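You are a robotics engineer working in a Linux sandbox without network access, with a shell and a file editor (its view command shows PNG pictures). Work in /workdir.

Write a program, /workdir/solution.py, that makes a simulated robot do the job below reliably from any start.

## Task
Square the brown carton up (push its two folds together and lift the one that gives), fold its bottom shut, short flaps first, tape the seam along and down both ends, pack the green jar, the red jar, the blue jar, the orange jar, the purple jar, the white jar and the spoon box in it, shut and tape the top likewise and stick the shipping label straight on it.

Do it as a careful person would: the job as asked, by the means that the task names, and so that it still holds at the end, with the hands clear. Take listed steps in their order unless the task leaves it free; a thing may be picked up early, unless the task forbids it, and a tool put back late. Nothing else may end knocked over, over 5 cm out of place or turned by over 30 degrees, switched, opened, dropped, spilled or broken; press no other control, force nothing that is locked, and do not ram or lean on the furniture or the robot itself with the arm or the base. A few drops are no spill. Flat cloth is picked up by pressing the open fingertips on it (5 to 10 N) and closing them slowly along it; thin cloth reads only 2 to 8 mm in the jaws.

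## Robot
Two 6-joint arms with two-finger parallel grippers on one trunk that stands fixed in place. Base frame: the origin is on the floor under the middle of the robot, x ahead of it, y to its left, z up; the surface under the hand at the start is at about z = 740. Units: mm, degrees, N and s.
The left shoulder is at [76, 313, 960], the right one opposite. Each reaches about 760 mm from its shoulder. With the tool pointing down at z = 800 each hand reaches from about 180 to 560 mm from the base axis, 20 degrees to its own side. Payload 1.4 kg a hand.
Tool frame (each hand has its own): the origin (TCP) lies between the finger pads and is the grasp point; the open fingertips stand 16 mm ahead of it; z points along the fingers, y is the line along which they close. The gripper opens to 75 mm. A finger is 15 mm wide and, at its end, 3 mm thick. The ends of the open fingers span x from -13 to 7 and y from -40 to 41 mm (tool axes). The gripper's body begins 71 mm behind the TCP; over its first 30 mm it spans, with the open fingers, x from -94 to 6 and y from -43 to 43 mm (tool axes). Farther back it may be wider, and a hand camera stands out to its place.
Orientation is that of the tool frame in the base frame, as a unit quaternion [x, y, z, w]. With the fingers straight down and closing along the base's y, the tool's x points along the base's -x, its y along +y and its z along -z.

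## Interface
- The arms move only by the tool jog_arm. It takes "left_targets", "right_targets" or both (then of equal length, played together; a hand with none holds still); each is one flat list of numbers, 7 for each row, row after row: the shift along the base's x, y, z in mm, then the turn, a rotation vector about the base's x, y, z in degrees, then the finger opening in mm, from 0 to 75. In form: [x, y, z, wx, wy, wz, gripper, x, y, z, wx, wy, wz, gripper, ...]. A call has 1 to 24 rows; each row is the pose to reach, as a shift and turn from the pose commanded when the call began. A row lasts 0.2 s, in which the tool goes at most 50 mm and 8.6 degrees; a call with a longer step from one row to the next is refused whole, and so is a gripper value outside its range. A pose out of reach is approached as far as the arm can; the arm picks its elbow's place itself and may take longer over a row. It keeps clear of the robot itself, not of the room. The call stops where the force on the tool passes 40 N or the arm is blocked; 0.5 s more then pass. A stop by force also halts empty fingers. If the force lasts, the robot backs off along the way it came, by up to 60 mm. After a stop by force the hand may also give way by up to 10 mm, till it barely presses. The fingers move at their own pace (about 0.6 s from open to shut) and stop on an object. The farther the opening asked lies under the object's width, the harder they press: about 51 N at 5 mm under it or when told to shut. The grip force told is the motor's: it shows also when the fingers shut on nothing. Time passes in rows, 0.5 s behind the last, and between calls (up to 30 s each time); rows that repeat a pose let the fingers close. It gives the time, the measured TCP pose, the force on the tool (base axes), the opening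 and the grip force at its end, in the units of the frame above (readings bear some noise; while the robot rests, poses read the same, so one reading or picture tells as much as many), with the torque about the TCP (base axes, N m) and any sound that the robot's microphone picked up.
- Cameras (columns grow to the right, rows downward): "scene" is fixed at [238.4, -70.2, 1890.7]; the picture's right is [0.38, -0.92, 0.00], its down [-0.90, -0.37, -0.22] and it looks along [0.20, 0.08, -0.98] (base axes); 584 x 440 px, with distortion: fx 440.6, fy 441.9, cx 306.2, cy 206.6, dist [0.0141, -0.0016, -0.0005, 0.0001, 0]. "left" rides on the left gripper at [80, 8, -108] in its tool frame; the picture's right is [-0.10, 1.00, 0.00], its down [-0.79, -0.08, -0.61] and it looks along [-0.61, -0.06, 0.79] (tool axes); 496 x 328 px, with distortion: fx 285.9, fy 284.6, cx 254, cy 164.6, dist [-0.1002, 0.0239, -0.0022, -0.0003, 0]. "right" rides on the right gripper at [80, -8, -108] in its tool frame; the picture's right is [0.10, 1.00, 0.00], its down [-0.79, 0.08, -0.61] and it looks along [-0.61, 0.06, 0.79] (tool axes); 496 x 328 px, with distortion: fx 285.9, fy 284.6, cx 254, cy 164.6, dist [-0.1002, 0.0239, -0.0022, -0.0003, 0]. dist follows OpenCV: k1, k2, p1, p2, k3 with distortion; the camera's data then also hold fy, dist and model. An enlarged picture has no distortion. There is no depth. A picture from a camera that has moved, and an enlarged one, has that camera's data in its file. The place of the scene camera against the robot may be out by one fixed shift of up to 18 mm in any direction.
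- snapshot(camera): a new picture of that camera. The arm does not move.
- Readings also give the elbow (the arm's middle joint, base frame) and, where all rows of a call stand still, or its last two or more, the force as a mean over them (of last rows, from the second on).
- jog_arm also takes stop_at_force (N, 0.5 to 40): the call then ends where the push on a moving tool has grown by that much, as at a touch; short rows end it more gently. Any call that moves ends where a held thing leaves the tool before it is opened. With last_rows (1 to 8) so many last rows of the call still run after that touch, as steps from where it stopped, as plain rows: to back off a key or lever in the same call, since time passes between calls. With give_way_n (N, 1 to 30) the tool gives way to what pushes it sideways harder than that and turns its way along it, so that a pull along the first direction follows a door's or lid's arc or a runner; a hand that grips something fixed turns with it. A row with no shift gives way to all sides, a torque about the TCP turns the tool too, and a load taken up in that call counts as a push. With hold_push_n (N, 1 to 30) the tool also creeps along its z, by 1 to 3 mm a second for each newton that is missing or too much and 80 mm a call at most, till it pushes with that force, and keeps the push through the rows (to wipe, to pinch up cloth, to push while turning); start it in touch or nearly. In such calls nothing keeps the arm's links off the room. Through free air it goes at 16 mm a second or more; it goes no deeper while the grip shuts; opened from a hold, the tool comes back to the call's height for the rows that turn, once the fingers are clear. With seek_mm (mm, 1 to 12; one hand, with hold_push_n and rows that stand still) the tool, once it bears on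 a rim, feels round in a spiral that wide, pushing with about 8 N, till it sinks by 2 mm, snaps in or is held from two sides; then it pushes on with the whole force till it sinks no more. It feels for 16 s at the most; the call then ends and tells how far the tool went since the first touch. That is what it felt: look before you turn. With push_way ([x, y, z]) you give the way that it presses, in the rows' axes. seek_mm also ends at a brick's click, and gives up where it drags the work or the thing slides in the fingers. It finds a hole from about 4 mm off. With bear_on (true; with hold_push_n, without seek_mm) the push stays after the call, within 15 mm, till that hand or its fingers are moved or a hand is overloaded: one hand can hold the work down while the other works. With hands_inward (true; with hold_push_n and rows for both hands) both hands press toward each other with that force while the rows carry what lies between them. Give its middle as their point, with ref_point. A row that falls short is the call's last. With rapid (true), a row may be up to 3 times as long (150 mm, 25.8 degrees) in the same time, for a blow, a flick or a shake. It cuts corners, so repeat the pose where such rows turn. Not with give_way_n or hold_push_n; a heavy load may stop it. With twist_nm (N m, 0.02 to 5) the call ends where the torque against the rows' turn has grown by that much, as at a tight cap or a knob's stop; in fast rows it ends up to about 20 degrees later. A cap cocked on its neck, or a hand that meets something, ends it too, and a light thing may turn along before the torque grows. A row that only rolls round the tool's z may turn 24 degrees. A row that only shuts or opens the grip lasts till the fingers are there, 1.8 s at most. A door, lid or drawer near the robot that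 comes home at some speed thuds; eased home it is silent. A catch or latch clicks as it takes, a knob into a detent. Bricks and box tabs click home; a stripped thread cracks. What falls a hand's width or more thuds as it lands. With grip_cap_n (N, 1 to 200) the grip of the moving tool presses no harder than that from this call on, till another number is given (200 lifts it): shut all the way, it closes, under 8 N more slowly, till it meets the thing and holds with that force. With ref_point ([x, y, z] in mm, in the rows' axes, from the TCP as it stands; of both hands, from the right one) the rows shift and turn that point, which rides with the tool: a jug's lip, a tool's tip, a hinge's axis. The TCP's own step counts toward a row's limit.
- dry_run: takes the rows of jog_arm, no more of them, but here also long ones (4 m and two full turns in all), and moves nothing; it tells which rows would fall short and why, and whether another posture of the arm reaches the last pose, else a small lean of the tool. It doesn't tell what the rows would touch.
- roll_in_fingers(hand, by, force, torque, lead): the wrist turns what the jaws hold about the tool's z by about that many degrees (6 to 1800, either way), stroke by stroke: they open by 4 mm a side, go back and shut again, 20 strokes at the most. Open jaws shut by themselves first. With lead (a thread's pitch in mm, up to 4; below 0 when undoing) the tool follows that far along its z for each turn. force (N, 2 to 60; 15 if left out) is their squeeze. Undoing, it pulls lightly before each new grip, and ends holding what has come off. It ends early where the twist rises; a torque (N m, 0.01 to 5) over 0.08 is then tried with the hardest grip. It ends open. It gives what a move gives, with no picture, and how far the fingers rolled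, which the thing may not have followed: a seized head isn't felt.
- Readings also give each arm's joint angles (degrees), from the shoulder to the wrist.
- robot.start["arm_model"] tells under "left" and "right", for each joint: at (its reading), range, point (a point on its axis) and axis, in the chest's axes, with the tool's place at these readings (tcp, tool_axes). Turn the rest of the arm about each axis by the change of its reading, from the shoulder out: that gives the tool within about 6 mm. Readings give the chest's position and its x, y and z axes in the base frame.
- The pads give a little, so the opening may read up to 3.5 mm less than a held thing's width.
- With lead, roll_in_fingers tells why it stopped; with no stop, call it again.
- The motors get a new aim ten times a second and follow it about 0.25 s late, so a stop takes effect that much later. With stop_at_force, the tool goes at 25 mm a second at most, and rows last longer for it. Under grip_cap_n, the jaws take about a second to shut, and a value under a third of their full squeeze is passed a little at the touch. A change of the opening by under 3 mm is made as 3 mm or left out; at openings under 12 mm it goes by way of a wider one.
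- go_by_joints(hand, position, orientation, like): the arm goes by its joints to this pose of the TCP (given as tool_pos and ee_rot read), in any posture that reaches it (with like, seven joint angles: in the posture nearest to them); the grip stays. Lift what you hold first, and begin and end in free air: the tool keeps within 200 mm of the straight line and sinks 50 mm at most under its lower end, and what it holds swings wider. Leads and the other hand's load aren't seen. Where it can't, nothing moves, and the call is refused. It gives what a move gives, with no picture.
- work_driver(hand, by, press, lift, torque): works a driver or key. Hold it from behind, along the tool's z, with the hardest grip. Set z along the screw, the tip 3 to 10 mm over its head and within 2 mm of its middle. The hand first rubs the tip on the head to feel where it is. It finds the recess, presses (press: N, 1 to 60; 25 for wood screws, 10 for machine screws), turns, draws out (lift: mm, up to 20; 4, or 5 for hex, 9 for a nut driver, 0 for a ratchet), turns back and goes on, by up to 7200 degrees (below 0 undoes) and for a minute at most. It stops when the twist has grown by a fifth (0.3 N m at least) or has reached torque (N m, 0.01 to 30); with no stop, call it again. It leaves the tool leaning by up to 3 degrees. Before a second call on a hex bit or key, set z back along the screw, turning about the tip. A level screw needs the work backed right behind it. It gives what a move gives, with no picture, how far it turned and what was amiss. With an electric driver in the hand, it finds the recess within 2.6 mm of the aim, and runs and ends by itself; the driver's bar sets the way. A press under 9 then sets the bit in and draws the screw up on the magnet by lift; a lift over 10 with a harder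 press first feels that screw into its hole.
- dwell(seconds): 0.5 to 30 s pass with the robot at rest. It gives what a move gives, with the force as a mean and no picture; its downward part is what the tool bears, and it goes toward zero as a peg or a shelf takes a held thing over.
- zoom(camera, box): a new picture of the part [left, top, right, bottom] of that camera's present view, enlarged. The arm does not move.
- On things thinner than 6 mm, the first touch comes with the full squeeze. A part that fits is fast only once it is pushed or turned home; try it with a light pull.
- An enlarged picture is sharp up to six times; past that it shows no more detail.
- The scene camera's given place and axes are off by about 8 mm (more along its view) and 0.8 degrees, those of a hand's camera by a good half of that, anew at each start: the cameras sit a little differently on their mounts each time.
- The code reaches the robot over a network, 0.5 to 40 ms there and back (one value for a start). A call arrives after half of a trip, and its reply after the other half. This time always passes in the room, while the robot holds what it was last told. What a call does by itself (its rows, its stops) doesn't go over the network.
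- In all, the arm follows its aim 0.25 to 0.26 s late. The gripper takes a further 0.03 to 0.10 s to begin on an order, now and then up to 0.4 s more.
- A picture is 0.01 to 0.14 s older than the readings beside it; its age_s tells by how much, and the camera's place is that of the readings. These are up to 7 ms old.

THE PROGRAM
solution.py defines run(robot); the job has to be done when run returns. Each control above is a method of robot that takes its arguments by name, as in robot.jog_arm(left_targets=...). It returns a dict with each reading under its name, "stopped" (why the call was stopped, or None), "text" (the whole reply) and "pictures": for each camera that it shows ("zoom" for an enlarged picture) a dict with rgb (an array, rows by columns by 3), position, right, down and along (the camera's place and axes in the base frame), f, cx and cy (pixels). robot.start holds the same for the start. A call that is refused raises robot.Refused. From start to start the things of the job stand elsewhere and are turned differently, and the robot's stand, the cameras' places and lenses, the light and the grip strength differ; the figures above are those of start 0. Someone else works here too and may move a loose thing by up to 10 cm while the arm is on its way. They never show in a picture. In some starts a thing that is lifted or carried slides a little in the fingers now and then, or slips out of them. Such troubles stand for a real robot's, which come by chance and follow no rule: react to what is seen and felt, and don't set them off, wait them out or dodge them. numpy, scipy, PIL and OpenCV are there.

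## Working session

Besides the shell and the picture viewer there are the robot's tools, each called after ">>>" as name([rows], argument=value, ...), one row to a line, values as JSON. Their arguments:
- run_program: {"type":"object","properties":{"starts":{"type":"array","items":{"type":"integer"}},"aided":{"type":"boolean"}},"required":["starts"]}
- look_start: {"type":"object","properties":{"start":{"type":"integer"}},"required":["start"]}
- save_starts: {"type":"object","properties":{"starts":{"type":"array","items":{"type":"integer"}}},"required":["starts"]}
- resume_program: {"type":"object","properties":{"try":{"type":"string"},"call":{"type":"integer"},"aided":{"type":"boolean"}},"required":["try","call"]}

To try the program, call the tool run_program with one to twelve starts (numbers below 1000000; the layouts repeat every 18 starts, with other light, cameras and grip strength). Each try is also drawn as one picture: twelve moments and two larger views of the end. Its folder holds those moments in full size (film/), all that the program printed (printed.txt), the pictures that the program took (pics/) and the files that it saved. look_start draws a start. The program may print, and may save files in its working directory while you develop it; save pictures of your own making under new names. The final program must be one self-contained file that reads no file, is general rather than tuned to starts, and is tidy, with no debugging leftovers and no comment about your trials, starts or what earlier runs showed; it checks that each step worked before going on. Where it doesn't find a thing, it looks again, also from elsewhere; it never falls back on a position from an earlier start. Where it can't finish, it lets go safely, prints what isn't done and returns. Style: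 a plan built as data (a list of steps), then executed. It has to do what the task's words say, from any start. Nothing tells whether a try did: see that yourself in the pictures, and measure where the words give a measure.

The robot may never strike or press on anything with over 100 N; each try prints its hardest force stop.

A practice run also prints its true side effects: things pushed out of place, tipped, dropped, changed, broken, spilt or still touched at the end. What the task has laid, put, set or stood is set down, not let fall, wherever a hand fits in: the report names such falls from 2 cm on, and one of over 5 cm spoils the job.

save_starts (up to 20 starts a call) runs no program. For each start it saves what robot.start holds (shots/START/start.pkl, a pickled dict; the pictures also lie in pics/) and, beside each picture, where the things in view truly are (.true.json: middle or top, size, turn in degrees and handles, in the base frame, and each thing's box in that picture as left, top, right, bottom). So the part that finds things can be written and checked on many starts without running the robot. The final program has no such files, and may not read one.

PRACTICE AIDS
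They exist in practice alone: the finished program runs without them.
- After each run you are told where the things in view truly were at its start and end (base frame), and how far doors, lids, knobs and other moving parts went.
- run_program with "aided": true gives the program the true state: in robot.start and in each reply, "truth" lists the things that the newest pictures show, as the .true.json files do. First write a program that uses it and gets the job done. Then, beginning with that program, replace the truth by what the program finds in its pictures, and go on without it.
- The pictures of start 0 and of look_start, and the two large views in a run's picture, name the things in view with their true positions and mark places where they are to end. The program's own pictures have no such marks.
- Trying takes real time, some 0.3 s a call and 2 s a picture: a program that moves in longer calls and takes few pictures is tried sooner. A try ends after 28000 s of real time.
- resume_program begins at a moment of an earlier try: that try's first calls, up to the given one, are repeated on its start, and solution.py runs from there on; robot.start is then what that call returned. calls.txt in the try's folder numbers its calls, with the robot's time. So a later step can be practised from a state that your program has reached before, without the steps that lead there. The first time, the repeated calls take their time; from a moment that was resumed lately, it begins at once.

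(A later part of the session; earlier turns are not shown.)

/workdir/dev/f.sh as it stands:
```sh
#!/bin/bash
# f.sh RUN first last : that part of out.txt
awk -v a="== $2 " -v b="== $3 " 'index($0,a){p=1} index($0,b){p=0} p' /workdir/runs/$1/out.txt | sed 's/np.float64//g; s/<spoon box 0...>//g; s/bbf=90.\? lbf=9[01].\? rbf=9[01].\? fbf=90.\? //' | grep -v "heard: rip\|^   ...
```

>>> run_program(starts=[90,93,78,99,101,85,104,105,91,106], aided=true)

```text
start 90: the program ran to its end; ended at 2047 s after 1114 calls; force stops 0; side effects: none; picture: runs/070_start90/film.png
truly, at the start (base frame, mm): brown carton middle [473.0, -45.0, 742.0], turned -90.0 degrees; green jar middle [455.0, 197.0, 768.0], turned 146.0 degrees; brown carton inside top [433.0, -45.0, 818.0], turned -90.0 degrees; red jar middle [469.0, 273.0, 768.0], turned 172.0 degrees; blue jar middle [709.0, 162.0, 768.0], turned -107.0 degrees; orange jar middle [555.0, 124.0, 768.0], turned 82.0 degrees; purple jar middle [627.0, -69.0, 768.0], turned -41.0 degrees; white jar middle [543.0, 217.0, 768.0], turned -95.0 degrees; spoon box middle [695.0, 247.0, 756.0], turned -154.0 degrees; shipping label middle [583.0, -515.0, 815.0], turned -90.0 degrees; brown carton back bottom flap middle [389.0, -195.0, 751.0], turned to 0.0 degrees (shut 90.0, open 0.0); brown carton front bottom flap middle [389.0, -45.0, 742.0], turned to 0.0 degrees (shut 90.0, open 0.0); brown carton left bottom flap middle [393.0, -10.0, 748.0], turned to 0.0 degrees (shut 90.0, open 0.0); brown carton back wall middle [473.0, -195.0, 751.0], turned to 178.0 degrees (shut 90.0, open 0.0); brown carton left wall middle [473.0, -10.0, 748.0], turned to 2.0 degrees (shut 90.0, open 0.0); brown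 carton back top flap middle [557.0, -195.0, 751.0], turned to 0.0 degrees (shut 90.0, open 0.0)
truly, at the end (base frame, mm): brown carton middle [495.0, -62.0, 787.0], turned -43.0 degrees; shipping label middle [419.0, -142.0, 835.0], turned 47.0 degrees; brown carton back top flap middle [418.0, -148.0, 833.0], turned to 90.3 degrees (shut 90.0, open 0.0); brown carton back wall middle [392.0, -177.0, 787.0], turned to 90.8 degrees (shut 90.0, open 0.0); brown carton right top flap middle [498.0, -169.0, 829.0], turned to 90.0 degrees (shut 90.0, open 0.0); red tape gun middle [506.0, -384.0, 769.0], turned 2.0 degrees; red baby shorts middle [534.0, 420.0, 768.0], its own corners (two of the hem, then the upper outer ends) [[516.0, 365.0, 745.0], [480.0, 436.0, 745.0], [538.0, 459.0, 745.0], [570.0, 464.0, 746.0]], the middle of its top edge [525.0, 497.0, 773.0], 33% lying open; brown carton right wall middle [526.0, -195.0, 787.0], turned to 89.2 degrees (shut 90.0, open 0.0); brown carton left top flap middle [390.0, -69.0, 829.0], turned to 90.0 degrees (shut 90.0, open 0.0); laundry basket middle [538.0, 425.0, 772.0], turned -90.0 degrees; brown carton front top flap middle [469.0, -90.0, 833.0], turned to 90.2 degrees (shut 90.0, open 0.0); brown carton left wall middle [361.0, -44.0, 787.0], turned to 89.2 degrees (shut 90.0, open 0.0); brown carton left bottom flap middle [390.0, -69.0, 745.0], turned to 89.7 degrees (shut 90.0, open 0.0); label feeder middle [609.0, -515.0, 777.0], turned -90.0 degrees
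truly, parts that move: brown carton back bottom flap turns from 90 (shut) to 0 (open) degrees: 0 at the start, 0 to 90.4 on the way, 90 at the end; brown carton front bottom flap turns from 90 (shut) to 0 (open) degrees: 0 at the start, 0 to 90.4 on the way, 90 at the end; brown carton left bottom flap turns from 90 (shut) to 0 (open) degrees: 0 at the start, 0 to 163.7 on the way, 89.7 at the end; brown carton back wall turns from 90 (shut) to 0 (open) degrees: 178 at the start, 45 to 178 on the way, 90.8 at the end; brown carton left wall turns from 90 (shut) to 0 (open) degrees: 2 at the start, 2 to 135 on the way, 89.2 at the end; brown carton back top flap turns from 90 (shut) to 0 (open) degrees: 0 at the start, -0.4 to 90.3 on the way, 90.3 at the end; brown carton left top flap turns from 90 (shut) to 0 (open) degrees: 0 at the start, -95 to 99.4 on the way, 90 at the end; brown carton front top flap turns from 90 (shut) to 0 (open) degrees: 0 at the start, -1.3 to 90.3 on the way, 90.2 at the end
done ['the hand missed the red jar']

start 93: the program ran to its end; ended at 2199 s after 1146 calls; force stops 0; side effects: none; picture: runs/070_start93/film.png
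truly, at the start (base frame, mm): brown carton middle [267.0, 219.0, 742.0], turned -96.0 degrees; green jar middle [309.0, 398.0, 768.0], turned -144.0 degrees; brown carton inside top [227.0, 223.0, 818.0], turned -96.0 degrees; red jar middle [221.0, 419.0, 768.0], turned 1.0 degrees; blue jar middle [390.0, 338.0, 768.0], turned -163.0 degrees; orange jar middle [511.0, 254.0, 768.0], turned 48.0 degrees; purple jar middle [489.0, 92.0, 768.0], turned 45.0 degrees; white jar middle [408.0, 430.0, 768.0], turned 112.0 degrees; spoon box middle [591.0, 379.0, 756.0], turned -8.0 degrees; shipping label middle [416.0, -333.0, 815.0], turned -88.0 degrees; brown carton back wall middle [251.0, 69.0, 751.0], turned to 178.0 degrees (shut 90.0, open 0.0); brown carton back top flap middle [334.0, 60.0, 751.0], turned to 0.0 degrees (shut 90.0, open 0.0); brown carton left wall middle [270.0, 253.0, 748.0], turned to 2.0 degrees (shut 90.0, open 0.0); brown carton left top flap middle [350.0, 245.0, 748.0], turned to -0.0 degrees (shut 90.0, open 0.0); brown carton back bottom flap middle [167.0, 79.0, 751.0], turned to 0.0 degrees (shut 90.0, open 0.0); brown carton left bottom flap middle [191.0, 262.0, 748.0], turned to 0.0 degrees (shut 90.0, open 0.0)
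truly, at the end (base frame, mm): brown carton middle [446.0, 109.0, 787.0], turned -26.0 degrees; shipping label middle [399.0, 11.0, 835.0], turned 64.0 degrees; label feeder middle [442.0, -332.0, 777.0], turned -88.0 degrees; red tape gun middle [361.0, -174.0, 769.0], turned 5.0 degrees; bearing bush middle [358.0, -510.0, 749.0], turned -90.0 degrees; thrust washer middle [423.0, -510.0, 743.0], turned -90.0 degrees; brown carton left top flap middle [346.0, 72.0, 829.0], turned to 90.0 degrees (shut 90.0, open 0.0); brown carton front top flap middle [429.0, 75.0, 833.0], turned to 90.2 degrees (shut 90.0, open 0.0); brown carton left wall middle [312.0, 88.0, 787.0], turned to 89.9 degrees (shut 90.0, open 0.0); thumb nut middle [353.0, -580.0, 747.0], turned -90.0 degrees; thumb nut middle [418.0, -580.0, 747.0], turned -90.0 degrees; red baby shorts middle [384.0, 620.0, 768.0], its own corners (two of the hem, then the upper outer ends) [[366.0, 565.0, 745.0], [330.0, 636.0, 745.0], [388.0, 659.0, 745.0], [420.0, 665.0, 746.0]], the middle of its top edge [375.0, 697.0, 773.0], 33% lying open; laundry basket middle [388.0, 625.0, 772.0], turned -90.0 degrees; brown carton back top flap middle [396.0, 5.0, 833.0], turned to 90.3 degrees (shut 90.0, open 0.0); brown carton back wall middle [379.0, -29.0, 787.0], turned to 90.1 degrees (shut 90.0, open 0.0); mill bowl middle [543.0, -605.0, 790.0], turned -90.0 degrees
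truly, parts that move: brown carton back wall turns from 90 (shut) to 0 (open) degrees: 178 at the start, 45 to 178 on the way, 90.1 at the end; brown carton back top flap turns from 90 (shut) to 0 (open) degrees: 0 at the start, -3 to 90.3 on the way, 90.3 at the end; brown carton left wall turns from 90 (shut) to 0 (open) degrees: 2 at the start, 2 to 135 on the way, 89.9 at the end; brown carton left top flap turns from 90 (shut) to 0 (open) degrees: -0 at the start, -94.2 to 96.3 on the way, 90 at the end; brown carton back bottom flap turns from 90 (shut) to 0 (open) degrees: 0 at the start, 0 to 90.4 on the way, 90 at the end; brown carton left bottom flap turns from 90 (shut) to 0 (open) degrees: 0 at the start, 0 to 160.1 on the way, 89.7 at the end; brown carton front top flap turns from 90 (shut) to 0 (open) degrees: -0 at the start, -3 to 90.3 on the way, 90.2 at the end; brown carton front bottom flap turns from 90 (shut) to 0 (open) degrees: 0 at the start, 0 to 90.4 on the way, 90 at the end
done []

start 78: the program ran to its end; ended at 1842 s after 935 calls; force stops 0; side effects: none; picture: runs/070_start78/film.png
truly, at the start (base frame, mm): brown carton middle [373.0, 5.0, 742.0], turned -90.0 degrees; green jar middle [244.0, 161.0, 768.0], turned 162.0 degrees; brown carton inside top [333.0, 5.0, 818.0], turned -90.0 degrees; red jar middle [242.0, 236.0, 768.0], turned 97.0 degrees; blue jar middle [449.0, 180.0, 768.0], turned 134.0 degrees; orange jar middle [317.0, 239.0, 768.0], turned -89.0 degrees; purple jar middle [575.0, 93.0, 768.0], turned -171.0 degrees; white jar middle [446.0, 279.0, 768.0], turned -28.0 degrees; spoon box middle [600.0, 204.0, 756.0], turned 100.0 degrees; shipping label middle [483.0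, -465.0, 815.0], turned -90.0 degrees; brown carton front bottom flap middle [289.0, 5.0, 742.0], turned to 0.0 degrees (shut 90.0, open 0.0); brown carton left bottom flap middle [293.0, 40.0, 748.0], turned to 0.0 degrees (shut 90.0, open 0.0); brown carton back bottom flap middle [289.0, -145.0, 751.0], turned to 0.0 degrees (shut 90.0, open 0.0); brown carton left wall middle [373.0, 40.0, 748.0], turned to 2.0 degrees (shut 90.0, open 0.0); brown carton back wall middle [373.0, -145.0, 751.0], turned to 178.0 degrees (shut 90.0, open 0.0); brown carton right bottom flap middle [293.0, -180.0, 744.0], turned to -0.0 degrees (shut 90.0, open 0.0)
truly, at the end (base frame, mm): brown carton middle [487.0, -226.0, 779.0], turned -27.0 degrees; green jar middle [244.0, 161.0, 768.0], turned 162.0 degrees; brown carton inside top [481.0, -238.0, 864.0], turned -27.0 degrees; red jar middle [242.0, 236.0, 768.0], turned 97.0 degrees; orange jar middle [317.0, 239.0, 768.0], turned -89.0 degrees; purple jar middle [575.0, 93.0, 768.0], turned -171.0 degrees; white jar middle [446.0, 279.0, 768.0], turned -28.0 degrees; spoon box middle [600.0, 204.0, 756.0], turned 100.0 degrees; shipping label middle [483.0, -465.0, 815.0], turned -90.0 degrees; brown carton back bottom flap middle [497.0, -266.0, 949.0], turned to -0.1 degrees (shut 90.0, open 0.0); brown carton left bottom flap middle [376.0, -227.0, 876.0], turned to 0.3 degrees (shut 90.0, open 0.0); brown carton front bottom flap middle [450.0, -297.0, 806.0], turned to 0.5 degrees (shut 90.0, open 0.0); brown carton back wall middle [534.0, -196.0, 922.0], turned to 100.8 degrees (shut 90.0, open 0.0); brown carton left wall middle [411.0, -160.0, 851.0], turned to 79.2 degrees (shut 90.0, open 0.0); red tape gun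 middle [406.0, -331.0, 769.0], turned 2.0 degrees; brown carton right bottom flap middle [575.0, -330.0, 875.0], turned to -1.3 degrees (shut 90.0, open 0.0)
truly, parts that move: brown carton front bottom flap turns from 90 (shut) to 0 (open) degrees: 0 at the start, 0 to 0.5 on the way, 0.5 at the end; brown carton left bottom flap turns from 90 (shut) to 0 (open) degrees: 0 at the start, -0.1 to 0.3 on the way, 0.3 at the end; brown carton back bottom flap turns from 90 (shut) to 0 (open) degrees: 0 at the start, -0.1 to 0 on the way, -0.1 at the end; brown carton left wall turns from 90 (shut) to 0 (open) degrees: 2 at the start, 2 to 135 on the way, 79.2 at the end; brown carton back wall turns from 90 (shut) to 0 (open) degrees: 178 at the start, 45 to 178 on the way, 100.8 at the end; brown carton right bottom flap turns from 90 (shut) to 0 (open) degrees: -0 at the start, -3.4 to 0.2 on the way, -1.3 at the end; brown carton left top flap turns from 90 (shut) to 0 (open) degrees: 0 at the start, 0 to 0 on the way, -0 at the end; brown carton right wall turns from 90 (shut) to 0 (open) degrees: 2 at the start, 2 to 135 on the way, 79.2 at the end
FAILED 3 square the carton up ['the carton is not to be seen', 'the carton is not to be seen', 'the carton is not to be seen', 'the carton is not to be seen', 'the carton is not to be seen', 'the carton is not to be seen', 'the carton is not to be seen', 'the carton is not to be seen']

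start 99: the program ran to its end; ended at 2344 s after 1175 calls; force stops 0; side effects: none; picture: runs/070_start99/film.png
truly, at the start (base frame, mm): brown carton middle [430.0, 155.0, 742.0], turned -76.0 degrees; green jar middle [324.0, 321.0, 768.0], turned 72.0 degrees; brown carton inside top [392.0, 145.0, 818.0], turned -76.0 degrees; red jar middle [364.0, 442.0, 768.0], turned -91.0 degrees; blue jar middle [466.0, 333.0, 768.0], turned 164.0 degrees; orange jar middle [647.0, 453.0, 768.0], turned -46.0 degrees; purple jar middle [616.0, 215.0, 768.0], turned 99.0 degrees; white jar middle [474.0, 458.0, 768.0], turned -22.0 degrees; spoon box middle [549.0, 390.0, 756.0], turned -81.0 degrees; shipping label middle [564.0, -332.0, 815.0], turned -83.0 degrees; brown carton back bottom flap middle [386.0, -11.0, 751.0], turned to 0.0 degrees (shut 90.0, open 0.0); brown carton front bottom flap middle [349.0, 134.0, 742.0], turned to 0.0 degrees (shut 90.0, open 0.0); brown carton left bottom flap middle [344.0, 169.0, 748.0], turned to 0.0 degrees (shut 90.0, open 0.0); brown carton back wall middle [467.0, 10.0, 751.0], turned to 178.0 degrees (shut 90.0, open 0.0); brown carton left wall middle [421.0, 189.0, 748.0], turned to 2.0 degrees (shut 90.0, open 0.0); red tape gun middle [423.0, -172.0, 769.0], turned 0.0 degrees
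truly, at the end (base frame, mm): brown carton middle [454.0, 133.0, 787.0], turned -19.0 degrees; shipping label middle [418.0, 38.0, 835.0], turned 71.0 degrees; red tape gun middle [426.0, -174.0, 769.0], turned 0.0 degrees; brown carton left top flap middle [358.0, 84.0, 829.0], turned to 90.0 degrees (shut 90.0, open 0.0); brown carton front top flap middle [442.0, 97.0, 833.0], turned to 90.2 degrees (shut 90.0, open 0.0); bearing bush middle [458.0, -510.0, 749.0], turned -90.0 degrees; brown carton left wall middle [322.0, 97.0, 787.0], turned to 91.4 degrees (shut 90.0, open 0.0); label feeder middle [590.0, -329.0, 777.0], turned -83.0 degrees; thrust washer middle [523.0, -510.0, 743.0], turned -90.0 degrees; thumb nut middle [453.0, -580.0, 747.0], turned -90.0 degrees; brown carton back top flap middle [413.0, 25.0, 833.0], turned to 90.3 degrees (shut 90.0, open 0.0); brown carton right top flap middle [498.0, 38.0, 829.0], turned to 90.0 degrees (shut 90.0, open 0.0); red baby shorts middle [484.0, 620.0, 768.0], its own corners (two of the hem, then the upper outer ends) [[466.0, 565.0, 745.0], [430.0, 636.0, 745.0], [488.0, 659.0, 745.0], [520.0, 664.0, 746.0]], the middle of its top edge [475.0, 697.0, 773.0], 33% lying open; thumb nut middle [518.0, -580.0, 747.0], turned -90.0 degrees; laundry basket middle [488.0, 625.0, 772.0], turned -90.0 degrees; brown carton back wall middle [401.0, -11.0, 787.0], turned to 88.6 degrees (shut 90.0, open 0.0)
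truly, parts that move: brown carton back bottom flap turns from 90 (shut) to 0 (open) degrees: 0 at the start, 0 to 90.4 on the way, 90 at the end; brown carton front bottom flap turns from 90 (shut) to 0 (open) degrees: 0 at the start, 0 to 90.4 on the way, 90 at the end; brown carton left bottom flap turns from 90 (shut) to 0 (open) degrees: 0 at the start, -0.1 to 159.9 on the way, 89.7 at the end; brown carton back wall turns from 90 (shut) to 0 (open) degrees: 178 at the start, 45 to 178 on the way, 88.6 at the end; brown carton left wall turns from 90 (shut) to 0 (open) degrees: 2 at the start, 2 to 135 on the way, 91.4 at the end; brown carton left top flap turns from 90 (shut) to 0 (open) degrees: 0 at the start, -94.3 to 99.3 on the way, 90 at the end; brown carton front top flap turns from 90 (shut) to 0 (open) degrees: 0 at the start, -2.3 to 90.3 on the way, 90.2 at the end; brown carton back top flap turns from 90 (shut) to 0 (open) degrees: 0 at the start, -1.5 to 90.3 on the way, 90.3 at the end
done []

start 101: the program ran to its end; ended at 2006 s after 1032 calls; force stops 0; side effects: none; picture: runs/070_start101/film.png
truly, at the start (base frame, mm): brown carton middle [453.0, 146.0, 742.0], turned -67.0 degrees; green jar middle [368.0, 428.0, 768.0], turned 82.0 degrees; brown carton inside top [417.0, 130.0, 818.0], turned -67.0 degrees; red jar middle [291.0, 497.0, 768.0], turned -23.0 degrees; blue jar middle [498.0, 322.0, 768.0], turned 129.0 degrees; orange jar middle [393.0, 333.0, 768.0], turned 56.0 degrees; purple jar middle [644.0, 96.0, 768.0], turned 82.0 degrees; white jar middle [545.0, 448.0, 768.0], turned 82.0 degrees; spoon box middle [594.0, 217.0, 756.0], turned 111.0 degrees; shipping label middle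 [577.0, -328.0, 815.0], turned -94.0 degrees; brown carton front bottom flap middle [376.0, 113.0, 742.0], turned to 0.0 degrees (shut 90.0, open 0.0); brown carton back bottom flap middle [435.0, -25.0, 751.0], turned to 0.0 degrees (shut 90.0, open 0.0); brown carton left bottom flap middle [366.0, 147.0, 748.0], turned to 0.0 degrees (shut 90.0, open 0.0); brown carton back wall middle [512.0, 8.0, 751.0], turned to 178.0 degrees (shut 90.0, open 0.0); brown carton left wall middle [439.0, 178.0, 748.0], turned to 2.0 degrees (shut 90.0, open 0.0); red tape gun middle [511.0, -177.0, 769.0], turned 1.0 degrees
truly, at the end (base frame, mm): brown carton middle [481.0, 155.0, 787.0], turned -64.0 degrees; shipping label middle [385.0, 105.0, 835.0], turned -154.0 degrees; brown carton left top flap middle [382.0, 185.0, 829.0], turned to 89.9 degrees (shut 90.0, open 0.0); brown carton left wall middle [364.0, 219.0, 787.0], turned to 88.2 degrees (shut 90.0, open 0.0); brown carton front top flap middle [447.0, 138.0, 833.0], turned to 90.2 degrees (shut 90.0, open 0.0); brown carton back top flap middle [380.0, 100.0, 833.0], turned to 90.2 degrees (shut 90.0, open 0.0); bearing bush middle [458.0, -510.0, 749.0], turned -90.0 degrees; brown carton back wall middle [346.0, 83.0, 787.0], turned to 91.8 degrees (shut 90.0, open 0.0); label feeder middle [603.0, -329.0, 777.0], turned -94.0 degrees; red tape gun middle [513.0, -179.0, 769.0], turned 1.0 degrees; brown carton front bottom flap middle [447.0, 138.0, 742.0], turned to 90.0 degrees (shut 90.0, open 0.0); thrust washer middle [523.0, -510.0, 743.0], turned -90.0 degrees; thumb nut middle [453.0, -580.0, 747.0], turned -90.0 degrees; red baby shorts middle [484.0, 620.0, 768.0], its own corners (two of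 the hem, then the upper outer ends) [[466.0, 565.0, 745.0], [430.0, 636.0, 745.0], [488.0, 659.0, 745.0], [520.0, 664.0, 746.0]], the middle of its top edge [475.0, 697.0, 773.0], 33% lying open; thumb nut middle [518.0, -580.0, 747.0], turned -90.0 degrees; laundry basket middle [488.0, 625.0, 772.0], turned -90.0 degrees
truly, parts that move: brown carton front bottom flap turns from 90 (shut) to 0 (open) degrees: 0 at the start, 0 to 90.4 on the way, 90 at the end; brown carton back bottom flap turns from 90 (shut) to 0 (open) degrees: 0 at the start, 0 to 90.4 on the way, 90 at the end; brown carton left bottom flap turns from 90 (shut) to 0 (open) degrees: 0 at the start, 0 to 162.8 on the way, 89.7 at the end; brown carton back wall turns from 90 (shut) to 0 (open) degrees: 178 at the start, 45 to 178 on the way, 91.8 at the end; brown carton left wall turns from 90 (shut) to 0 (open) degrees: 2 at the start, 2 to 135 on the way, 88.2 at the end; brown carton left top flap turns from 90 (shut) to 0 (open) degrees: 0 at the start, -95.4 to 90 on the way, 89.9 at the end; brown carton front top flap turns from 90 (shut) to 0 (open) degrees: 0 at the start, -1.3 to 90.3 on the way, 90.2 at the end; brown carton back top flap turns from 90 (shut) to 0 (open) degrees: 0 at the start, -2 to 90.3 on the way, 90.2 at the end
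done []

start 85: the program ran to its end; ended at 1877 s after 1286 calls; force stops 0; side effects: none; picture: runs/070_start85/film.png
truly, at the start (base frame, mm): brown carton middle [357.0, 172.0, 742.0], turned -88.0 degrees; green jar middle [201.0, 251.0, 768.0], turned 60.0 degrees; brown carton inside top [317.0, 171.0, 818.0], turned -88.0 degrees; red jar middle [261.0, 429.0, 768.0], turned -62.0 degrees; blue jar middle [375.0, 325.0, 768.0], turned 179.0 degrees; orange jar middle [367.0, 439.0, 768.0], turned 46.0 degrees; purple jar middle [505.0, 313.0, 768.0], turned -39.0 degrees; white jar middle [453.0, 397.0, 768.0], turned 16.0 degrees; spoon box middle [625.0, 370.0, 756.0], turned 102.0 degrees; shipping label middle [414.0, -335.0, 815.0], turned -92.0 degrees; brown carton back bottom flap middle [277.0, 20.0, 751.0], turned to 0.0 degrees (shut 90.0, open 0.0); brown carton back wall middle [361.0, 22.0, 751.0], turned to 178.0 degrees (shut 90.0, open 0.0); brown carton left bottom flap middle [276.0, 205.0, 748.0], turned to 0.0 degrees (shut 90.0, open 0.0); brown carton front bottom flap middle [273.0, 170.0, 742.0], turned to 0.0 degrees (shut 90.0, open 0.0); brown carton left wall middle [356.0, 207.0, 748.0], turned to 2.0 degrees (shut 90.0, open 0.0); brown carton back top flap middle [445.0, 24.0, 751.0], turned to 0.0 degrees (shut 90.0, open 0.0)
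truly, at the end (base frame, mm): brown carton middle [357.0, 172.0, 742.0], turned -88.0 degrees; green jar middle [201.0, 251.0, 768.0], turned 60.0 degrees; brown carton inside top [317.0, 171.0, 818.0], turned -88.0 degrees; red jar middle [261.0, 429.0, 768.0], turned -62.0 degrees; blue jar middle [375.0, 325.0, 768.0], turned 179.0 degrees; orange jar middle [367.0, 439.0, 768.0], turned 46.0 degrees; purple jar middle [505.0, 313.0, 768.0], turned -39.0 degrees; white jar middle [453.0, 397.0, 768.0], turned 16.0 degrees; spoon box middle [625.0, 370.0, 756.0], turned 102.0 degrees; shipping label middle [414.0, -335.0, 815.0], turned -92.0 degrees; label feeder middle [440.0, -336.0, 777.0], turned -92.0 degrees; brown carton left wall middle [356.0, 207.0, 748.0], turned to 2.0 degrees (shut 90.0, open 0.0); brown carton left bottom flap middle [276.0, 205.0, 748.0], turned to 0.0 degrees (shut 90.0, open 0.0); brown carton left top flap middle [436.0, 209.0, 748.0], turned to 0.0 degrees (shut 90.0, open 0.0); red tape gun middle [389.0, -167.0, 769.0], turned -2.0 degrees; bearing bush middle [408.0, -510.0, 749.0], turned -90.0 degrees
truly, parts that move: brown carton back bottom flap turns from 90 (shut) to 0 (open) degrees: 0 at the start, 0 to 0 on the way, 0 at the end; brown carton back wall turns from 90 (shut) to 0 (open) degrees: 178 at the start, 178 to 178 on the way, 178 at the end; brown carton left bottom flap turns from 90 (shut) to 0 (open) degrees: 0 at the start, 0 to 0 on the way, 0 at the end; brown carton front bottom flap turns from 90 (shut) to 0 (open) degrees: 0 at the start, 0 to 0 on the way, 0 at the end; brown carton left wall turns from 90 (shut) to 0 (open) degrees: 2 at the start, 2 to 2 on the way, 2 at the end; brown carton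 back top flap turns from 90 (shut) to 0 (open) degrees: 0 at the start, 0 to 0 on the way, 0 at the end; brown carton left top flap turns from 90 (shut) to 0 (open) degrees: 0 at the start, 0 to 0 on the way, 0 at the end; brown carton front top flap turns from 90 (shut) to 0 (open) degrees: 0 at the start, 0 to 0 on the way, 0 at the end
FAILED 1 find the things on the table ['the green jar is not to be seen', 'the green jar is not to be seen', 'the green jar is not to be seen', 'the green jar is not to be seen', 'the green jar is not to be seen', 'the green jar is not to be seen', 'the green jar is not to be seen', 'the green jar is not to be seen']

start 104: the program ran to its end; ended at 2227 s after 1145 calls; force stops 0; side effects: none; picture: runs/070_start104/film.png
truly, at the start (base frame, mm): brown carton middle [518.0, 53.0, 742.0], turned -90.0 degrees; green jar middle [374.0, 224.0, 768.0], turned -52.0 degrees; brown carton inside top [479.0, 53.0, 818.0], turned -90.0 degrees; red jar middle [458.0, 225.0, 768.0], turned 3.0 degrees; blue jar middle [702.0, 64.0, 768.0], turned 65.0 degrees; orange jar middle [780.0, 287.0, 768.0], turned -125.0 degrees; purple jar middle [577.0, 264.0, 768.0], turned -51.0 degrees; white jar middle [679.0, 214.0, 768.0], turned -2.0 degrees; spoon box middle [703.0, 315.0, 756.0], turned 92.0 degrees; shipping label middle [549.0, -434.0, 815.0], turned -85.0 degrees; brown carton back bottom flap middle [434.0, -96.0, 751.0], turned to 0.0 degrees (shut 90.0, open 0.0); brown carton front bottom flap middle [435.0, 54.0, 742.0], turned to 0.0 degrees (shut 90.0, open 0.0); brown carton right bottom flap middle [438.0, -132.0, 744.0], turned to -0.0 degrees (shut 90.0, open 0.0); brown carton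 left bottom flap middle [439.0, 89.0, 748.0], turned to 0.0 degrees (shut 90.0, open 0.0); brown carton back wall middle [518.0, -97.0, 751.0], turned to 178.0 degrees (shut 90.0, open 0.0); brown carton right wall middle [517.0, -132.0, 744.0], turned to 2.0 degrees (shut 90.0, open 0.0)
truly, at the end (base frame, mm): brown carton middle [555.0, 76.0, 787.0], turned -38.0 degrees; shipping label middle [486.0, -11.0, 835.0], turned 51.0 degrees; label feeder middle [575.0, -432.0, 777.0], turned -85.0 degrees; brown carton left top flap middle [450.0, 61.0, 829.0], turned to 90.0 degrees (shut 90.0, open 0.0); brown carton left wall middle [420.0, 84.0, 787.0], turned to 90.0 degrees (shut 90.0, open 0.0); red tape gun middle [556.0, -267.0, 769.0], turned -1.0 degrees; red baby shorts middle [584.0, 520.0, 768.0], its own corners (two of the hem, then the upper outer ends) [[566.0, 465.0, 745.0], [530.0, 536.0, 745.0], [588.0, 559.0, 745.0], [620.0, 564.0, 746.0]], the middle of its top edge [575.0, 597.0, 773.0], 33% lying open; brown carton front top flap middle [532.0, 46.0, 833.0], turned to 90.1 degrees (shut 90.0, open 0.0); laundry basket middle [588.0, 525.0, 772.0], turned -90.0 degrees; brown carton back wall middle [460.0, -45.0, 787.0], turned to 90.0 degrees (shut 90.0, open 0.0); brown carton back top flap middle [484.0, -15.0, 833.0], turned to 90.3 degrees (shut 90.0, open 0.0)
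truly, parts that move: brown carton back bottom flap turns from 90 (shut) to 0 (open) degrees: 0 at the start, 0 to 90.4 on the way, 90 at the end; brown carton front bottom flap turns from 90 (shut) to 0 (open) degrees: 0 at the start, 0 to 90.4 on the way, 90 at the end; brown carton right bottom flap turns from 90 (shut) to 0 (open) degrees: -0 at the start, -0 to 160.4 on the way, 89.7 at the end; brown carton left bottom flap turns from 90 (shut) to 0 (open) degrees: 0 at the start, 0 to 161.9 on the way, 89.7 at the end; brown carton back wall turns from 90 (shut) to 0 (open) degrees: 178 at the start, 45 to 178 on the way, 90 at the end; brown carton right wall turns from 90 (shut) to 0 (open) degrees: 2 at the start, 2 to 135 on the way, 90 at the end; brown carton left wall turns from 90 (shut) to 0 (open) degrees: 2 at the start, 2 to 135 on the way, 90 at the end; brown carton back top flap turns from 90 (shut) to 0 (open) degrees: 0 at the start, -2.7 to 90.3 on the way, 90.3 at the end
done []

start 105: the program ran to its end; ended at 2175 s after 1155 calls; force stops 0; side effects: none; picture: runs/070_start105/film.png
truly, at the start (base frame, mm): green jar middle [711.0, 191.0, 768.0], turned -175.0 degrees; brown carton inside top [386.0, -67.0, 818.0], turned -71.0 degrees; red jar middle [358.0, 265.0, 768.0], turned 6.0 degrees; blue jar middle [364.0, 118.0, 768.0], turned -105.0 degrees; orange jar middle [450.0, 205.0, 768.0], turned 178.0 degrees; purple jar middle [530.0, 228.0, 768.0], turned -121.0 degrees; white jar middle [541.0, 129.0, 768.0], turned 56.0 degrees; spoon box middle [637.0, 143.0, 756.0], turned 74.0 degrees; shipping label middle [590.0, -524.0, 815.0], turned -85.0 degrees; brown carton left bottom flap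 middle [337.0, -47.0, 748.0], turned to 0.0 degrees (shut 90.0, open 0.0); brown carton front bottom flap middle [344.0, -81.0, 742.0], turned to 0.0 degrees (shut 90.0, open 0.0); brown carton back bottom flap middle [394.0, -223.0, 751.0], turned to 0.0 degrees (shut 90.0, open 0.0); brown carton left wall middle [412.0, -21.0, 748.0], turned to 2.0 degrees (shut 90.0, open 0.0); brown carton right bottom flap middle [409.0, -255.0, 744.0], turned to -0.0 degrees (shut 90.0, open 0.0); brown carton back wall middle [473.0, -195.0, 751.0], turned to 178.0 degrees (shut 90.0, open 0.0); brown carton right wall middle [485.0, -229.0, 744.0], turned to 2.0 degrees (shut 90.0, open 0.0)
truly, at the end (base frame, mm): brown carton middle [500.0, -17.0, 787.0], turned -33.0 degrees; shipping label middle [440.0, -104.0, 835.0], turned 57.0 degrees; brown carton back top flap middle [437.0, -114.0, 833.0], turned to 90.3 degrees (shut 90.0, open 0.0); red tape gun middle [502.0, -373.0, 769.0], turned -3.0 degrees; brown carton back wall middle [417.0, -146.0, 787.0], turned to 90.2 degrees (shut 90.0, open 0.0); red baby shorts middle [534.0, 420.0, 768.0], its own corners (two of the hem, then the upper outer ends) [[516.0, 365.0, 745.0], [480.0, 436.0, 745.0], [538.0, 459.0, 745.0], [570.0, 464.0, 746.0]], the middle of its top edge [525.0, 497.0, 773.0], 33% lying open; brown carton right top flap middle [520.0, -121.0, 829.0], turned to 90.0 degrees (shut 90.0, open 0.0); laundry basket middle [538.0, 425.0, 772.0], turned -90.0 degrees; brown carton left top flap middle [396.0, -41.0, 829.0], turned to 90.0 degrees (shut 90.0, open 0.0); brown carton front top flap middle [479.0, -49.0, 833.0], turned to 90.2 degrees (shut 90.0, open 0.0); brown carton right wall middle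 [552.0, -142.0, 787.0], turned to 89.8 degrees (shut 90.0, open 0.0); brown carton back bottom flap middle [437.0, -114.0, 742.0], turned to 90.0 degrees (shut 90.0, open 0.0); brown carton left wall middle [364.0, -21.0, 787.0], turned to 89.8 degrees (shut 90.0, open 0.0); label feeder middle [616.0, -521.0, 777.0], turned -85.0 degrees
truly, parts that move: brown carton left bottom flap turns from 90 (shut) to 0 (open) degrees: 0 at the start, 0 to 161.6 on the way, 89.7 at the end; brown carton front bottom flap turns from 90 (shut) to 0 (open) degrees: 0 at the start, 0 to 90.4 on the way, 90 at the end; brown carton back bottom flap turns from 90 (shut) to 0 (open) degrees: 0 at the start, 0 to 90.4 on the way, 90 at the end; brown carton left wall turns from 90 (shut) to 0 (open) degrees: 2 at the start, 2 to 135 on the way, 89.8 at the end; brown carton right bottom flap turns from 90 (shut) to 0 (open) degrees: -0 at the start, -0 to 157.4 on the way, 89.7 at the end; brown carton back wall turns from 90 (shut) to 0 (open) degrees: 178 at the start, 45 to 178 on the way, 90.2 at the end; brown carton right wall turns from 90 (shut) to 0 (open) degrees: 2 at the start, 2 to 135 on the way, 89.8 at the end; brown carton left top flap turns from 90 (shut) to 0 (open) degrees: 0 at the start, -93.5 to 97.7 on the way, 90 at the end
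done []

start 91: the program ran to its end; ended at 1541 s after 855 calls; force stops 0; side effects: parcel spoons was dropped, not set down; picture: runs/070_start91/film.png
truly, at the start (base frame, mm): brown carton middle [440.0, 66.0, 742.0], turned -81.0 degrees; green jar middle [291.0, 191.0, 768.0], turned -155.0 degrees; brown carton inside top [401.0, 60.0, 818.0], turned -81.0 degrees; red jar middle [297.0, 366.0, 768.0], turned -118.0 degrees; blue jar middle [317.0, 278.0, 768.0], turned -106.0 degrees; orange jar middle [408.0, 305.0, 768.0], turned 154.0 degrees; purple jar middle [590.0, 89.0, 768.0], turned 136.0 degrees; white jar middle [652.0, 331.0, 768.0], turned -111.0 degrees; spoon box middle [526.0, 259.0, 756.0], turned 46.0 degrees; shipping label middle [589.0, -420.0, 815.0], turned -101.0 degrees; brown carton back bottom flap middle [380.0, -95.0, 751.0], turned to 0.0 degrees (shut 90.0, open 0.0); brown carton front bottom flap middle [357.0, 54.0, 742.0], turned to 0.0 degrees (shut 90.0, open 0.0); brown carton left bottom flap middle [356.0, 89.0, 748.0], turned to 0.0 degrees (shut 90.0, open 0.0); brown carton right bottom flap middle [389.0, -129.0, 744.0], turned to -0.0 degrees (shut 90.0, open 0.0); brown carton left wall middle [435.0, 101.0, 748.0], turned to 2.0 degrees (shut 90.0, open 0.0); brown carton back wall middle [463.0, -82.0, 751.0], turned to 178.0 degrees (shut 90.0, open 0.0)
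truly, at the end (base frame, mm): brown carton middle [456.0, 24.0, 787.0], turned -81.0 degrees; green jar middle [343.0, 94.0, 775.0], turned 179.0 degrees; brown carton inside top [380.0, 12.0, 748.0], turned -81.0 degrees; red jar middle [404.0, 102.0, 775.0], turned 101.0 degrees; blue jar middle [331.0, 47.0, 775.0], turned -134.0 degrees; orange jar middle [404.0, 54.0, 775.0], turned 59.0 degrees; purple jar middle [350.0, 3.0, 771.0], turned -143.0 degrees; white jar middle [411.0, 2.0, 773.0], turned -112.0 degrees; spoon box middle [414.0, 399.0, 756.0], turned 179.0 degrees; shipping label middle [589.0, -420.0, 815.0], turned -101.0 degrees; brown carton left top flap middle [358.0, 151.0, 854.0], turned to -49.4 degrees (shut 90.0, open 0.0); brown carton right top flap middle [401.0, -127.0, 854.0], turned to -50.2 degrees (shut 90.0, open 0.0); red tape gun middle [446.0, -341.0, 769.0], turned 45.0 degrees; brown carton left wall middle [363.0, 123.0, 787.0], turned to 89.7 degrees (shut 90.0, open 0.0); red baby shorts middle [484.0, 521.0, 768.0], its own corners (two of the hem, then the upper outer ends) [[465.0, 465.0, 745.0], [430.0, 537.0, 745.0], [488.0, 560.0, 745.0], [520.0, 565.0, 746.0]], the middle of its top edge [475.0, 598.0, 773.0], 33% lying open; brown carton right wall middle [397.0, -99.0, 787.0], turned to 89.7 degrees (shut 90.0, open 0.0)
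truly, parts that move: brown carton back bottom flap turns from 90 (shut) to 0 (open) degrees: 0 at the start, 0 to 90.4 on the way, 90 at the end; brown carton front bottom flap turns from 90 (shut) to 0 (open) degrees: 0 at the start, 0 to 90.4 on the way, 90.2 at the end; brown carton left bottom flap turns from 90 (shut) to 0 (open) degrees: 0 at the start, 0 to 163 on the way, 89.8 at the end; brown carton right bottom flap turns from 90 (shut) to 0 (open) degrees: -0 at the start, -0 to 159.9 on the way, 89.9 at the end; brown carton left wall turns from 90 (shut) to 0 (open) degrees: 2 at the start, 2 to 135 on the way, 89.7 at the end; brown carton back wall turns from 90 (shut) to 0 (open) degrees: 178 at the start, 45 to 178 on the way, 90.3 at the end; brown carton left top flap turns from 90 (shut) to 0 (open) degrees: 0 at the start, -93.2 to 0 on the way, -49.4 at the end; brown carton front top flap turns from 90 (shut) to 0 (open) degrees: 0 at the start, -2.2 to 1.5 on the way, -1.5 at the end
FAILED 15 pack the spoon box ['stopped in row 1 (left hand): the held thing left the tool; ', 'there is no room for the hands', 'there is no room for the hands', 'there is no room for the hands', 'there is no room for the hands', 'there is no room for the hands', 'there is no room for the hands', 'there is no room for the hands']

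start 106: the program ran to its end; ended at 2268 s after 1154 calls; force stops 0; side effects: none; picture: runs/070_start106/film.png
truly, at the start (base frame, mm): brown carton middle [501.0, 17.0, 742.0], turned -93.0 degrees; green jar middle [388.0, 210.0, 768.0], turned 134.0 degrees; brown carton inside top [461.0, 19.0, 818.0], turned -93.0 degrees; red jar middle [516.0, 181.0, 768.0], turned -175.0 degrees; blue jar middle [724.0, 23.0, 768.0], turned 27.0 degrees; orange jar middle [689.0, 119.0, 768.0], turned -80.0 degrees; purple jar middle [772.0, 159.0, 768.0], turned 164.0 degrees; white jar middle [506.0, 267.0, 768.0], turned 1.0 degrees; spoon box middle [660.0, 228.0, 756.0], turned 128.0 degrees; shipping label middle [543.0, -477.0, 815.0], turned -85.0 degrees; brown carton back bottom flap middle [410.0, -129.0, 751.0], turned to 0.0 degrees (shut 90.0, open 0.0); brown carton right bottom flap middle [413.0, -164.0, 744.0], turned to -0.0 degrees (shut 90.0, open 0.0); brown carton left bottom flap middle [423.0, 56.0, 748.0], turned to 0.0 degrees (shut 90.0, open 0.0); brown carton front bottom flap middle [417.0, 21.0, 742.0], turned to 0.0 degrees (shut 90.0, open 0.0); brown carton back wall middle [494.0, -133.0, 751.0], turned to 178.0 degrees (shut 90.0, open 0.0); brown carton right wall middle [492.0, -168.0, 744.0], turned to 2.0 degrees (shut 90.0, open 0.0)
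truly, at the end (base frame, mm): brown carton middle [519.0, -6.0, 787.0], turned -43.0 degrees; shipping label middle [439.0, -84.0, 836.0], turned 48.0 degrees; brown carton back top flap middle [439.0, -89.0, 833.0], turned to 90.3 degrees (shut 90.0, open 0.0); brown carton back wall middle [413.0, -117.0, 787.0], turned to 89.4 degrees (shut 90.0, open 0.0); red tape gun middle [553.0, -325.0, 769.0], turned -1.0 degrees; brown carton right top flap middle [520.0, -112.0, 829.0], turned to 90.0 degrees (shut 90.0, open 0.0); label feeder middle [569.0, -475.0, 777.0], turned -85.0 degrees; red baby shorts middle [584.0, 470.0, 768.0], its own corners (two of the hem, then the upper outer ends) [[566.0, 415.0, 745.0], [530.0, 486.0, 745.0], [588.0, 509.0, 745.0], [620.0, 514.0, 746.0]], the middle of its top edge [575.0, 547.0, 773.0], 33% lying open; brown carton right wall middle [547.0, -138.0, 787.0], turned to 90.6 degrees (shut 90.0, open 0.0); laundry basket middle [588.0, 475.0, 772.0], turned -90.0 degrees; brown carton left top flap middle [412.0, -12.0, 829.0], turned to 90.0 degrees (shut 90.0, open 0.0); brown carton front top flap middle [493.0, -34.0, 833.0], turned to 90.2 degrees (shut 90.0, open 0.0); brown carton back bottom flap middle [439.0, -89.0, 742.0], turned to 90.0 degrees (shut 90.0, open 0.0); brown carton left wall middle [384.0, 15.0, 787.0], turned to 90.6 degrees (shut 90.0, open 0.0)
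truly, parts that move: brown carton back bottom flap turns from 90 (shut) to 0 (open) degrees: 0 at the start, 0 to 90.3 on the way, 90 at the end; brown carton right bottom flap turns from 90 (shut) to 0 (open) degrees: -0 at the start, -0 to 159.9 on the way, 89.7 at the end; brown carton left bottom flap turns from 90 (shut) to 0 (open) degrees: 0 at the start, 0 to 159.6 on the way, 89.7 at the end; brown carton front bottom flap turns from 90 (shut) to 0 (open) degrees: 0 at the start, 0 to 90.3 on the way, 90 at the end; brown carton back wall turns from 90 (shut) to 0 (open) degrees: 178 at the start, 45 to 178 on the way, 89.4 at the end; brown carton right wall turns from 90 (shut) to 0 (open) degrees: 2 at the start, 2 to 135 on the way, 90.6 at the end; brown carton left wall turns from 90 (shut) to 0 (open) degrees: 2 at the start, 2 to 135 on the way, 90.6 at the end; brown carton left top flap turns from 90 (shut) to 0 (open) degrees: 0 at the start, -94.6 to 98 on the way, 90 at the end
done ['the hand missed the blue jar']
```

```bash
cd /workdir; W=200 dev/f.sh 070_start78 3 4 | head -50; echo; W=260 dev/f.sh 070_start85 1 2 | head -8; echo;  W=200 dev/f.sh 070_start91 15 16 | head -30
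```

```text
== 3 square the carton up [call 219 t=317 real 388 cpu 34 mem 301]
<carton 0.95>strayed 0 tips (0, (0.0))
[234] squeezed(1,) |L p[316 103 748] e[6 -6 5] F[ -0.1 -20.1  -3.9] w0 |R p[325 -252 749] e[-8 6 0] F[-0.3 17.   0.2] w36
     lw=3 rw=3 [377 2 743] y-90 t1
[235] squeezed(2, 3, 4, 5) |L p[317 104 747] e[6 -5 4] F[ -0.4 -14.5  -2.9] w0 |R p[327 -233 820] e[-7 4 1] F[ 0.9 12.8 -6.5] w36
     lw=32 rw=32 [378 1 743] y-90 t1
shrunk 9.7
[236] squeezed(6, 7, 8) |L p[314 109 770] e[3 -2 1] F[-0.2 -4.4  2. ] w0 |R p[332 -200 858] e[-2 -1 -1] F[-0.8  5.   1.3] w35
     lw=57 rw=57 [378 5 754] y-88 t7
[237] squeezed(9, 10) |L p[310 -12 767] e[-0 6 -4] F[-0.1 -6.9  1.5] w0 |R p[334 -282 881] e[1 -0 0] F[-0.6  3.6 -1.5] w35
     lw=73 rw=73 [378 -114 753] y-87 t6
[238] squeezed(11, 12) |L p[313 -14 745] e[3 1 2] F[-1.  -7.7 -2. ] w0 |R p[331 -194 886] e[-2 10 3] F[ 0.6 -0.4 -4.1] w35
     lw=106 rw=106 [381 -120 743] y-87 t1
[242] held |L p[313 -15 745] e[2 0 2] F[-1.  -7.7 -2.5] w0 |R p[331 -193 885] e[-3 11 2] F[ 0.1 -0.8 -6.1] w34
     lw=108 rw=108 [381 -121 743] y-87 t1
[246] over |L p[311 87 873] e[0 2 -0] F[-0.4 -6.6 -4.7] w0 |R p[329 -142 846] e[-4 -0 0] F[ 1.2  0.7 -6.8] w35
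     lw=135 rw=135 [382 -133 742] y-86 t0
[247] released |L p[311 87 873] e[0 2 0] F[-0.4 -6.6 -4.7] w0 |R p[332 -265 931] e[-2 1 -1] F[-0.4 -1.   2.5] w35
     lw=84 rw=84 rbf=-3 [372 -164 762] y-82 t11
     lw=84? rw=76 rbf=-3 [387 -319 828] y-87 t33
<box 0.10 skew 1><carton 0.30><carton 0.35><carton 0.28><carton 0.37><box 0.15 skew -3><carton 0.26><carton 0.36><carton 0.37><carton 0.35><box 0.07 skew -2><carton 0.11><carton 0.37><carton 0.38><car
     lw=79 rw=79? [487 -226 779] y-27 t19
<box 0.13 skew 0><carton 0.43><carton 0.42><carton 0.53><carton 0.37><box 0.14 skew -2><carton 0.21><carton 0.45><carton 0.46><carton 0.47><box 0.19 skew -1><carton 0.12><carton 0.33><carton 0.32><car
     lw=79 rw=79? [487 -226 779] y-27 t19
<box 0.13 skew 0><carton 0.43><carton 0.54><carton 0.53><carton 0.35><box 0.18 skew -3><carton 0.14><carton 0.56><carton 0.61><carton 0.52><box 0.26 skew 0><carton 0.24><carton 0.33><carton 0.40><cart
     lw=79 rw=79? [487 -226 779] y-27 t19
<box 0.11 skew 0><carton 0.38><carton 0.41><carton 0.52><carton 0.33><box 0.13 skew 0><carton 0.21><carton 0.46><carton 0.45><carton 0.46><box 0.18 skew -2><carton 0.13><carton 0.37><carton 0.37><cart
     lw=79 rw=79? [487 -226 779] y-27 t19
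<box 0.12 skew 0><carton 0.35><carton 0.42><carton 0.51><carton 0.37><box 0.19 skew -4><carton 0.13><carton 0.55><carton 0.58><carton 0.52><box 0.25 skew -0><carton 0.24><carton 0.38><carton 0.35><car
     lw=79 rw=79? [487 -226 779] y-27 t19
<box 0.13 skew -0><carton 0.44><carton 0.54><carton 0.51><carton 0.40><box 0.19 skew -6><carton 0.14><carton 0.54><carton 0.57><carton 0.53><box 0.19 skew -1><carton 0.16><carton 0.37><carton 0.37><ca
     lw=79 rw=79? [487 -226 779] y-27 t19
<box 0.12 skew -2><carton 0.43><carton 0.42><carton 0.51><carton 0.34><box 0.18 skew -3><carton 0.13><carton 0.52><carton 0.57><carton 0.50><box 0.27 skew 0><carton 0.25><carton 0.30><carton 0.35><car
     lw=79 rw=79? [487 -226 779] y-27 t19
<box 0.13 skew 0><carton 0.38><carton 0.42><carton 0.52><carton 0.36><box 0.19 skew -5><carton 0.14><carton 0.59><carton 0.57><carton 0.59><box 0.18 skew -1><carton 0.07><carton 0.35><carton 0.35><car
     lw=79 rw=79? [487 -226 779] y-27 t19
memory 301 cpu 225

<carton 0.50><carton 0.92><carton 0.90>== 1 find the things on the table [call 98 t=137 real 182 cpu 19 mem 268]
<tape gun 0.99><label feeder 0.99>green jar 0.29 find the things on the table: the green jar is not to be seen
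     lw=2 rw=2? [357 172 742] y-88 t0
<tape gun 0.99><label feeder 0.99>green jar 0.26 find the things on the table: the green jar is not to be seen
     lw=2 rw=2? [357 172 742] y-88 t0
<tape gun 0.99><label feeder 0.99>green jar 0.27 find the things on the table: the green jar is not to be seen
     lw=2 rw=2? [357 172 742] y-88 t0
<tape gun 0.99><label feeder 0.99>green jar 0.26 find the things on the table: the green jar is not to be seen

== 15 pack the spoon box [call 737 t=1337 real 1487 cpu 154 mem 268]
pack spoon box Hold(lean=-8, offset=44, depth=5) 1.55 1.22
item check True [-0.8  0.   0. ]
[746] ['stopped in row 1 (left hand): the held thing left the tool; the commanded pose is now the measured one']
pack the spoon box: stopped in row 1 (left hand): the held thing left the tool; the commanded pose is now the measured one
     lw=90 rw=90? ltf=-49 rtf=-50? [456 24 787] y-81 t90
renewed left [ 0.6  0.5 -0.2] [ 0.2  0.  -0.3] [ 0.6  0.5 -0.2] [ 0.2  0.  -0.3]
renewed right [ 0.4 -0.7  0.9] [-0.   0.4  0.1] [ 0.1 -0.4 -0.3] [-0.   0.4  0.1]
[755] ['heard: thud']
<box 0.63 skew -1>seen [-48 -4 -50 -0]   box [388 8 789] [98] err [2 1 -2] yaw -0.5     lw=90 rw=90 ltf=-49 rtf=-50 [456 24 787] y-81 t90
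pack the spoon box: there is no room for the hands
     lw=90 rw=90 ltf=-49 rtf=-50 [456 24 787] y-81 t90
<box 0.63 skew -0>seen [-49 -3 -50 -1]   box [388 7 789] [98] err [3 1 -2] yaw -0.5     lw=90 rw=90 ltf=-49 rtf=-50 [456 24 787] y-81 t90
pack the spoon box: there is no room for the hands
     lw=90 rw=90 ltf=-49 rtf=-50 [456 24 787] y-81 t90
<box 0.63 skew -0>seen [-50 -3 -50 -2]   box [388 7 789] [98] err [2 1 -2] yaw -0.2     lw=90 rw=90 ltf=-49 rtf=-50 [456 24 787] y-81 t90
pack the spoon box: there is no room for the hands
     lw=90 rw=90 ltf=-49 rtf=-50 [456 24 787] y-81 t90
<box 0.63 skew 0>seen [-49 -3 -51 -0]   box [388 8 789] [98] err [1 1 -2] yaw -0.2     lw=90 rw=90 ltf=-49 rtf=-50 [456 24 787] y-81 t90
pack the spoon box: there is no room for the hands
     lw=90 rw=90 ltf=-49 rtf=-50 [456 24 787] y-81 t90
<box 0.63 skew -0>seen [-50 -3 -50 -1]   box [388 8 789] [98] err [2 1 -2] yaw -0.2     lw=90 rw=90 ltf=-49 rtf=-50 [456 24 787] y-81 t90
pack the spoon box: there is no room for the hands
     lw=90 rw=90 ltf=-49 rtf=-50 [456 24 787] y-81 t90
<box 0.63 skew 0>seen [-49 -4 -50 -1]   box [388 8 789] [98] err [1 1 -2] yaw -0.2     lw=90 rw=90 ltf=-49 rtf=-50 [456 24 787] y-81 t90
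pack the spoon box: there is no room for the hands
     lw=90 rw=90 ltf=-49 rtf=-50 [456 24 787] y-81 t90
<box 0.62 skew 0>seen [-49 -3 -52 -2]   box [388 8 789] [98] err [1 1 -2] yaw -0.2     lw=90 rw=90 ltf=-49 rtf=-50 [456 24 787] y-81 t90
pack the spoon box: there is no room for the hands
     lw=90 rw=90 ltf=-49 rtf=-50 [456 24 787] y-81 t90
```

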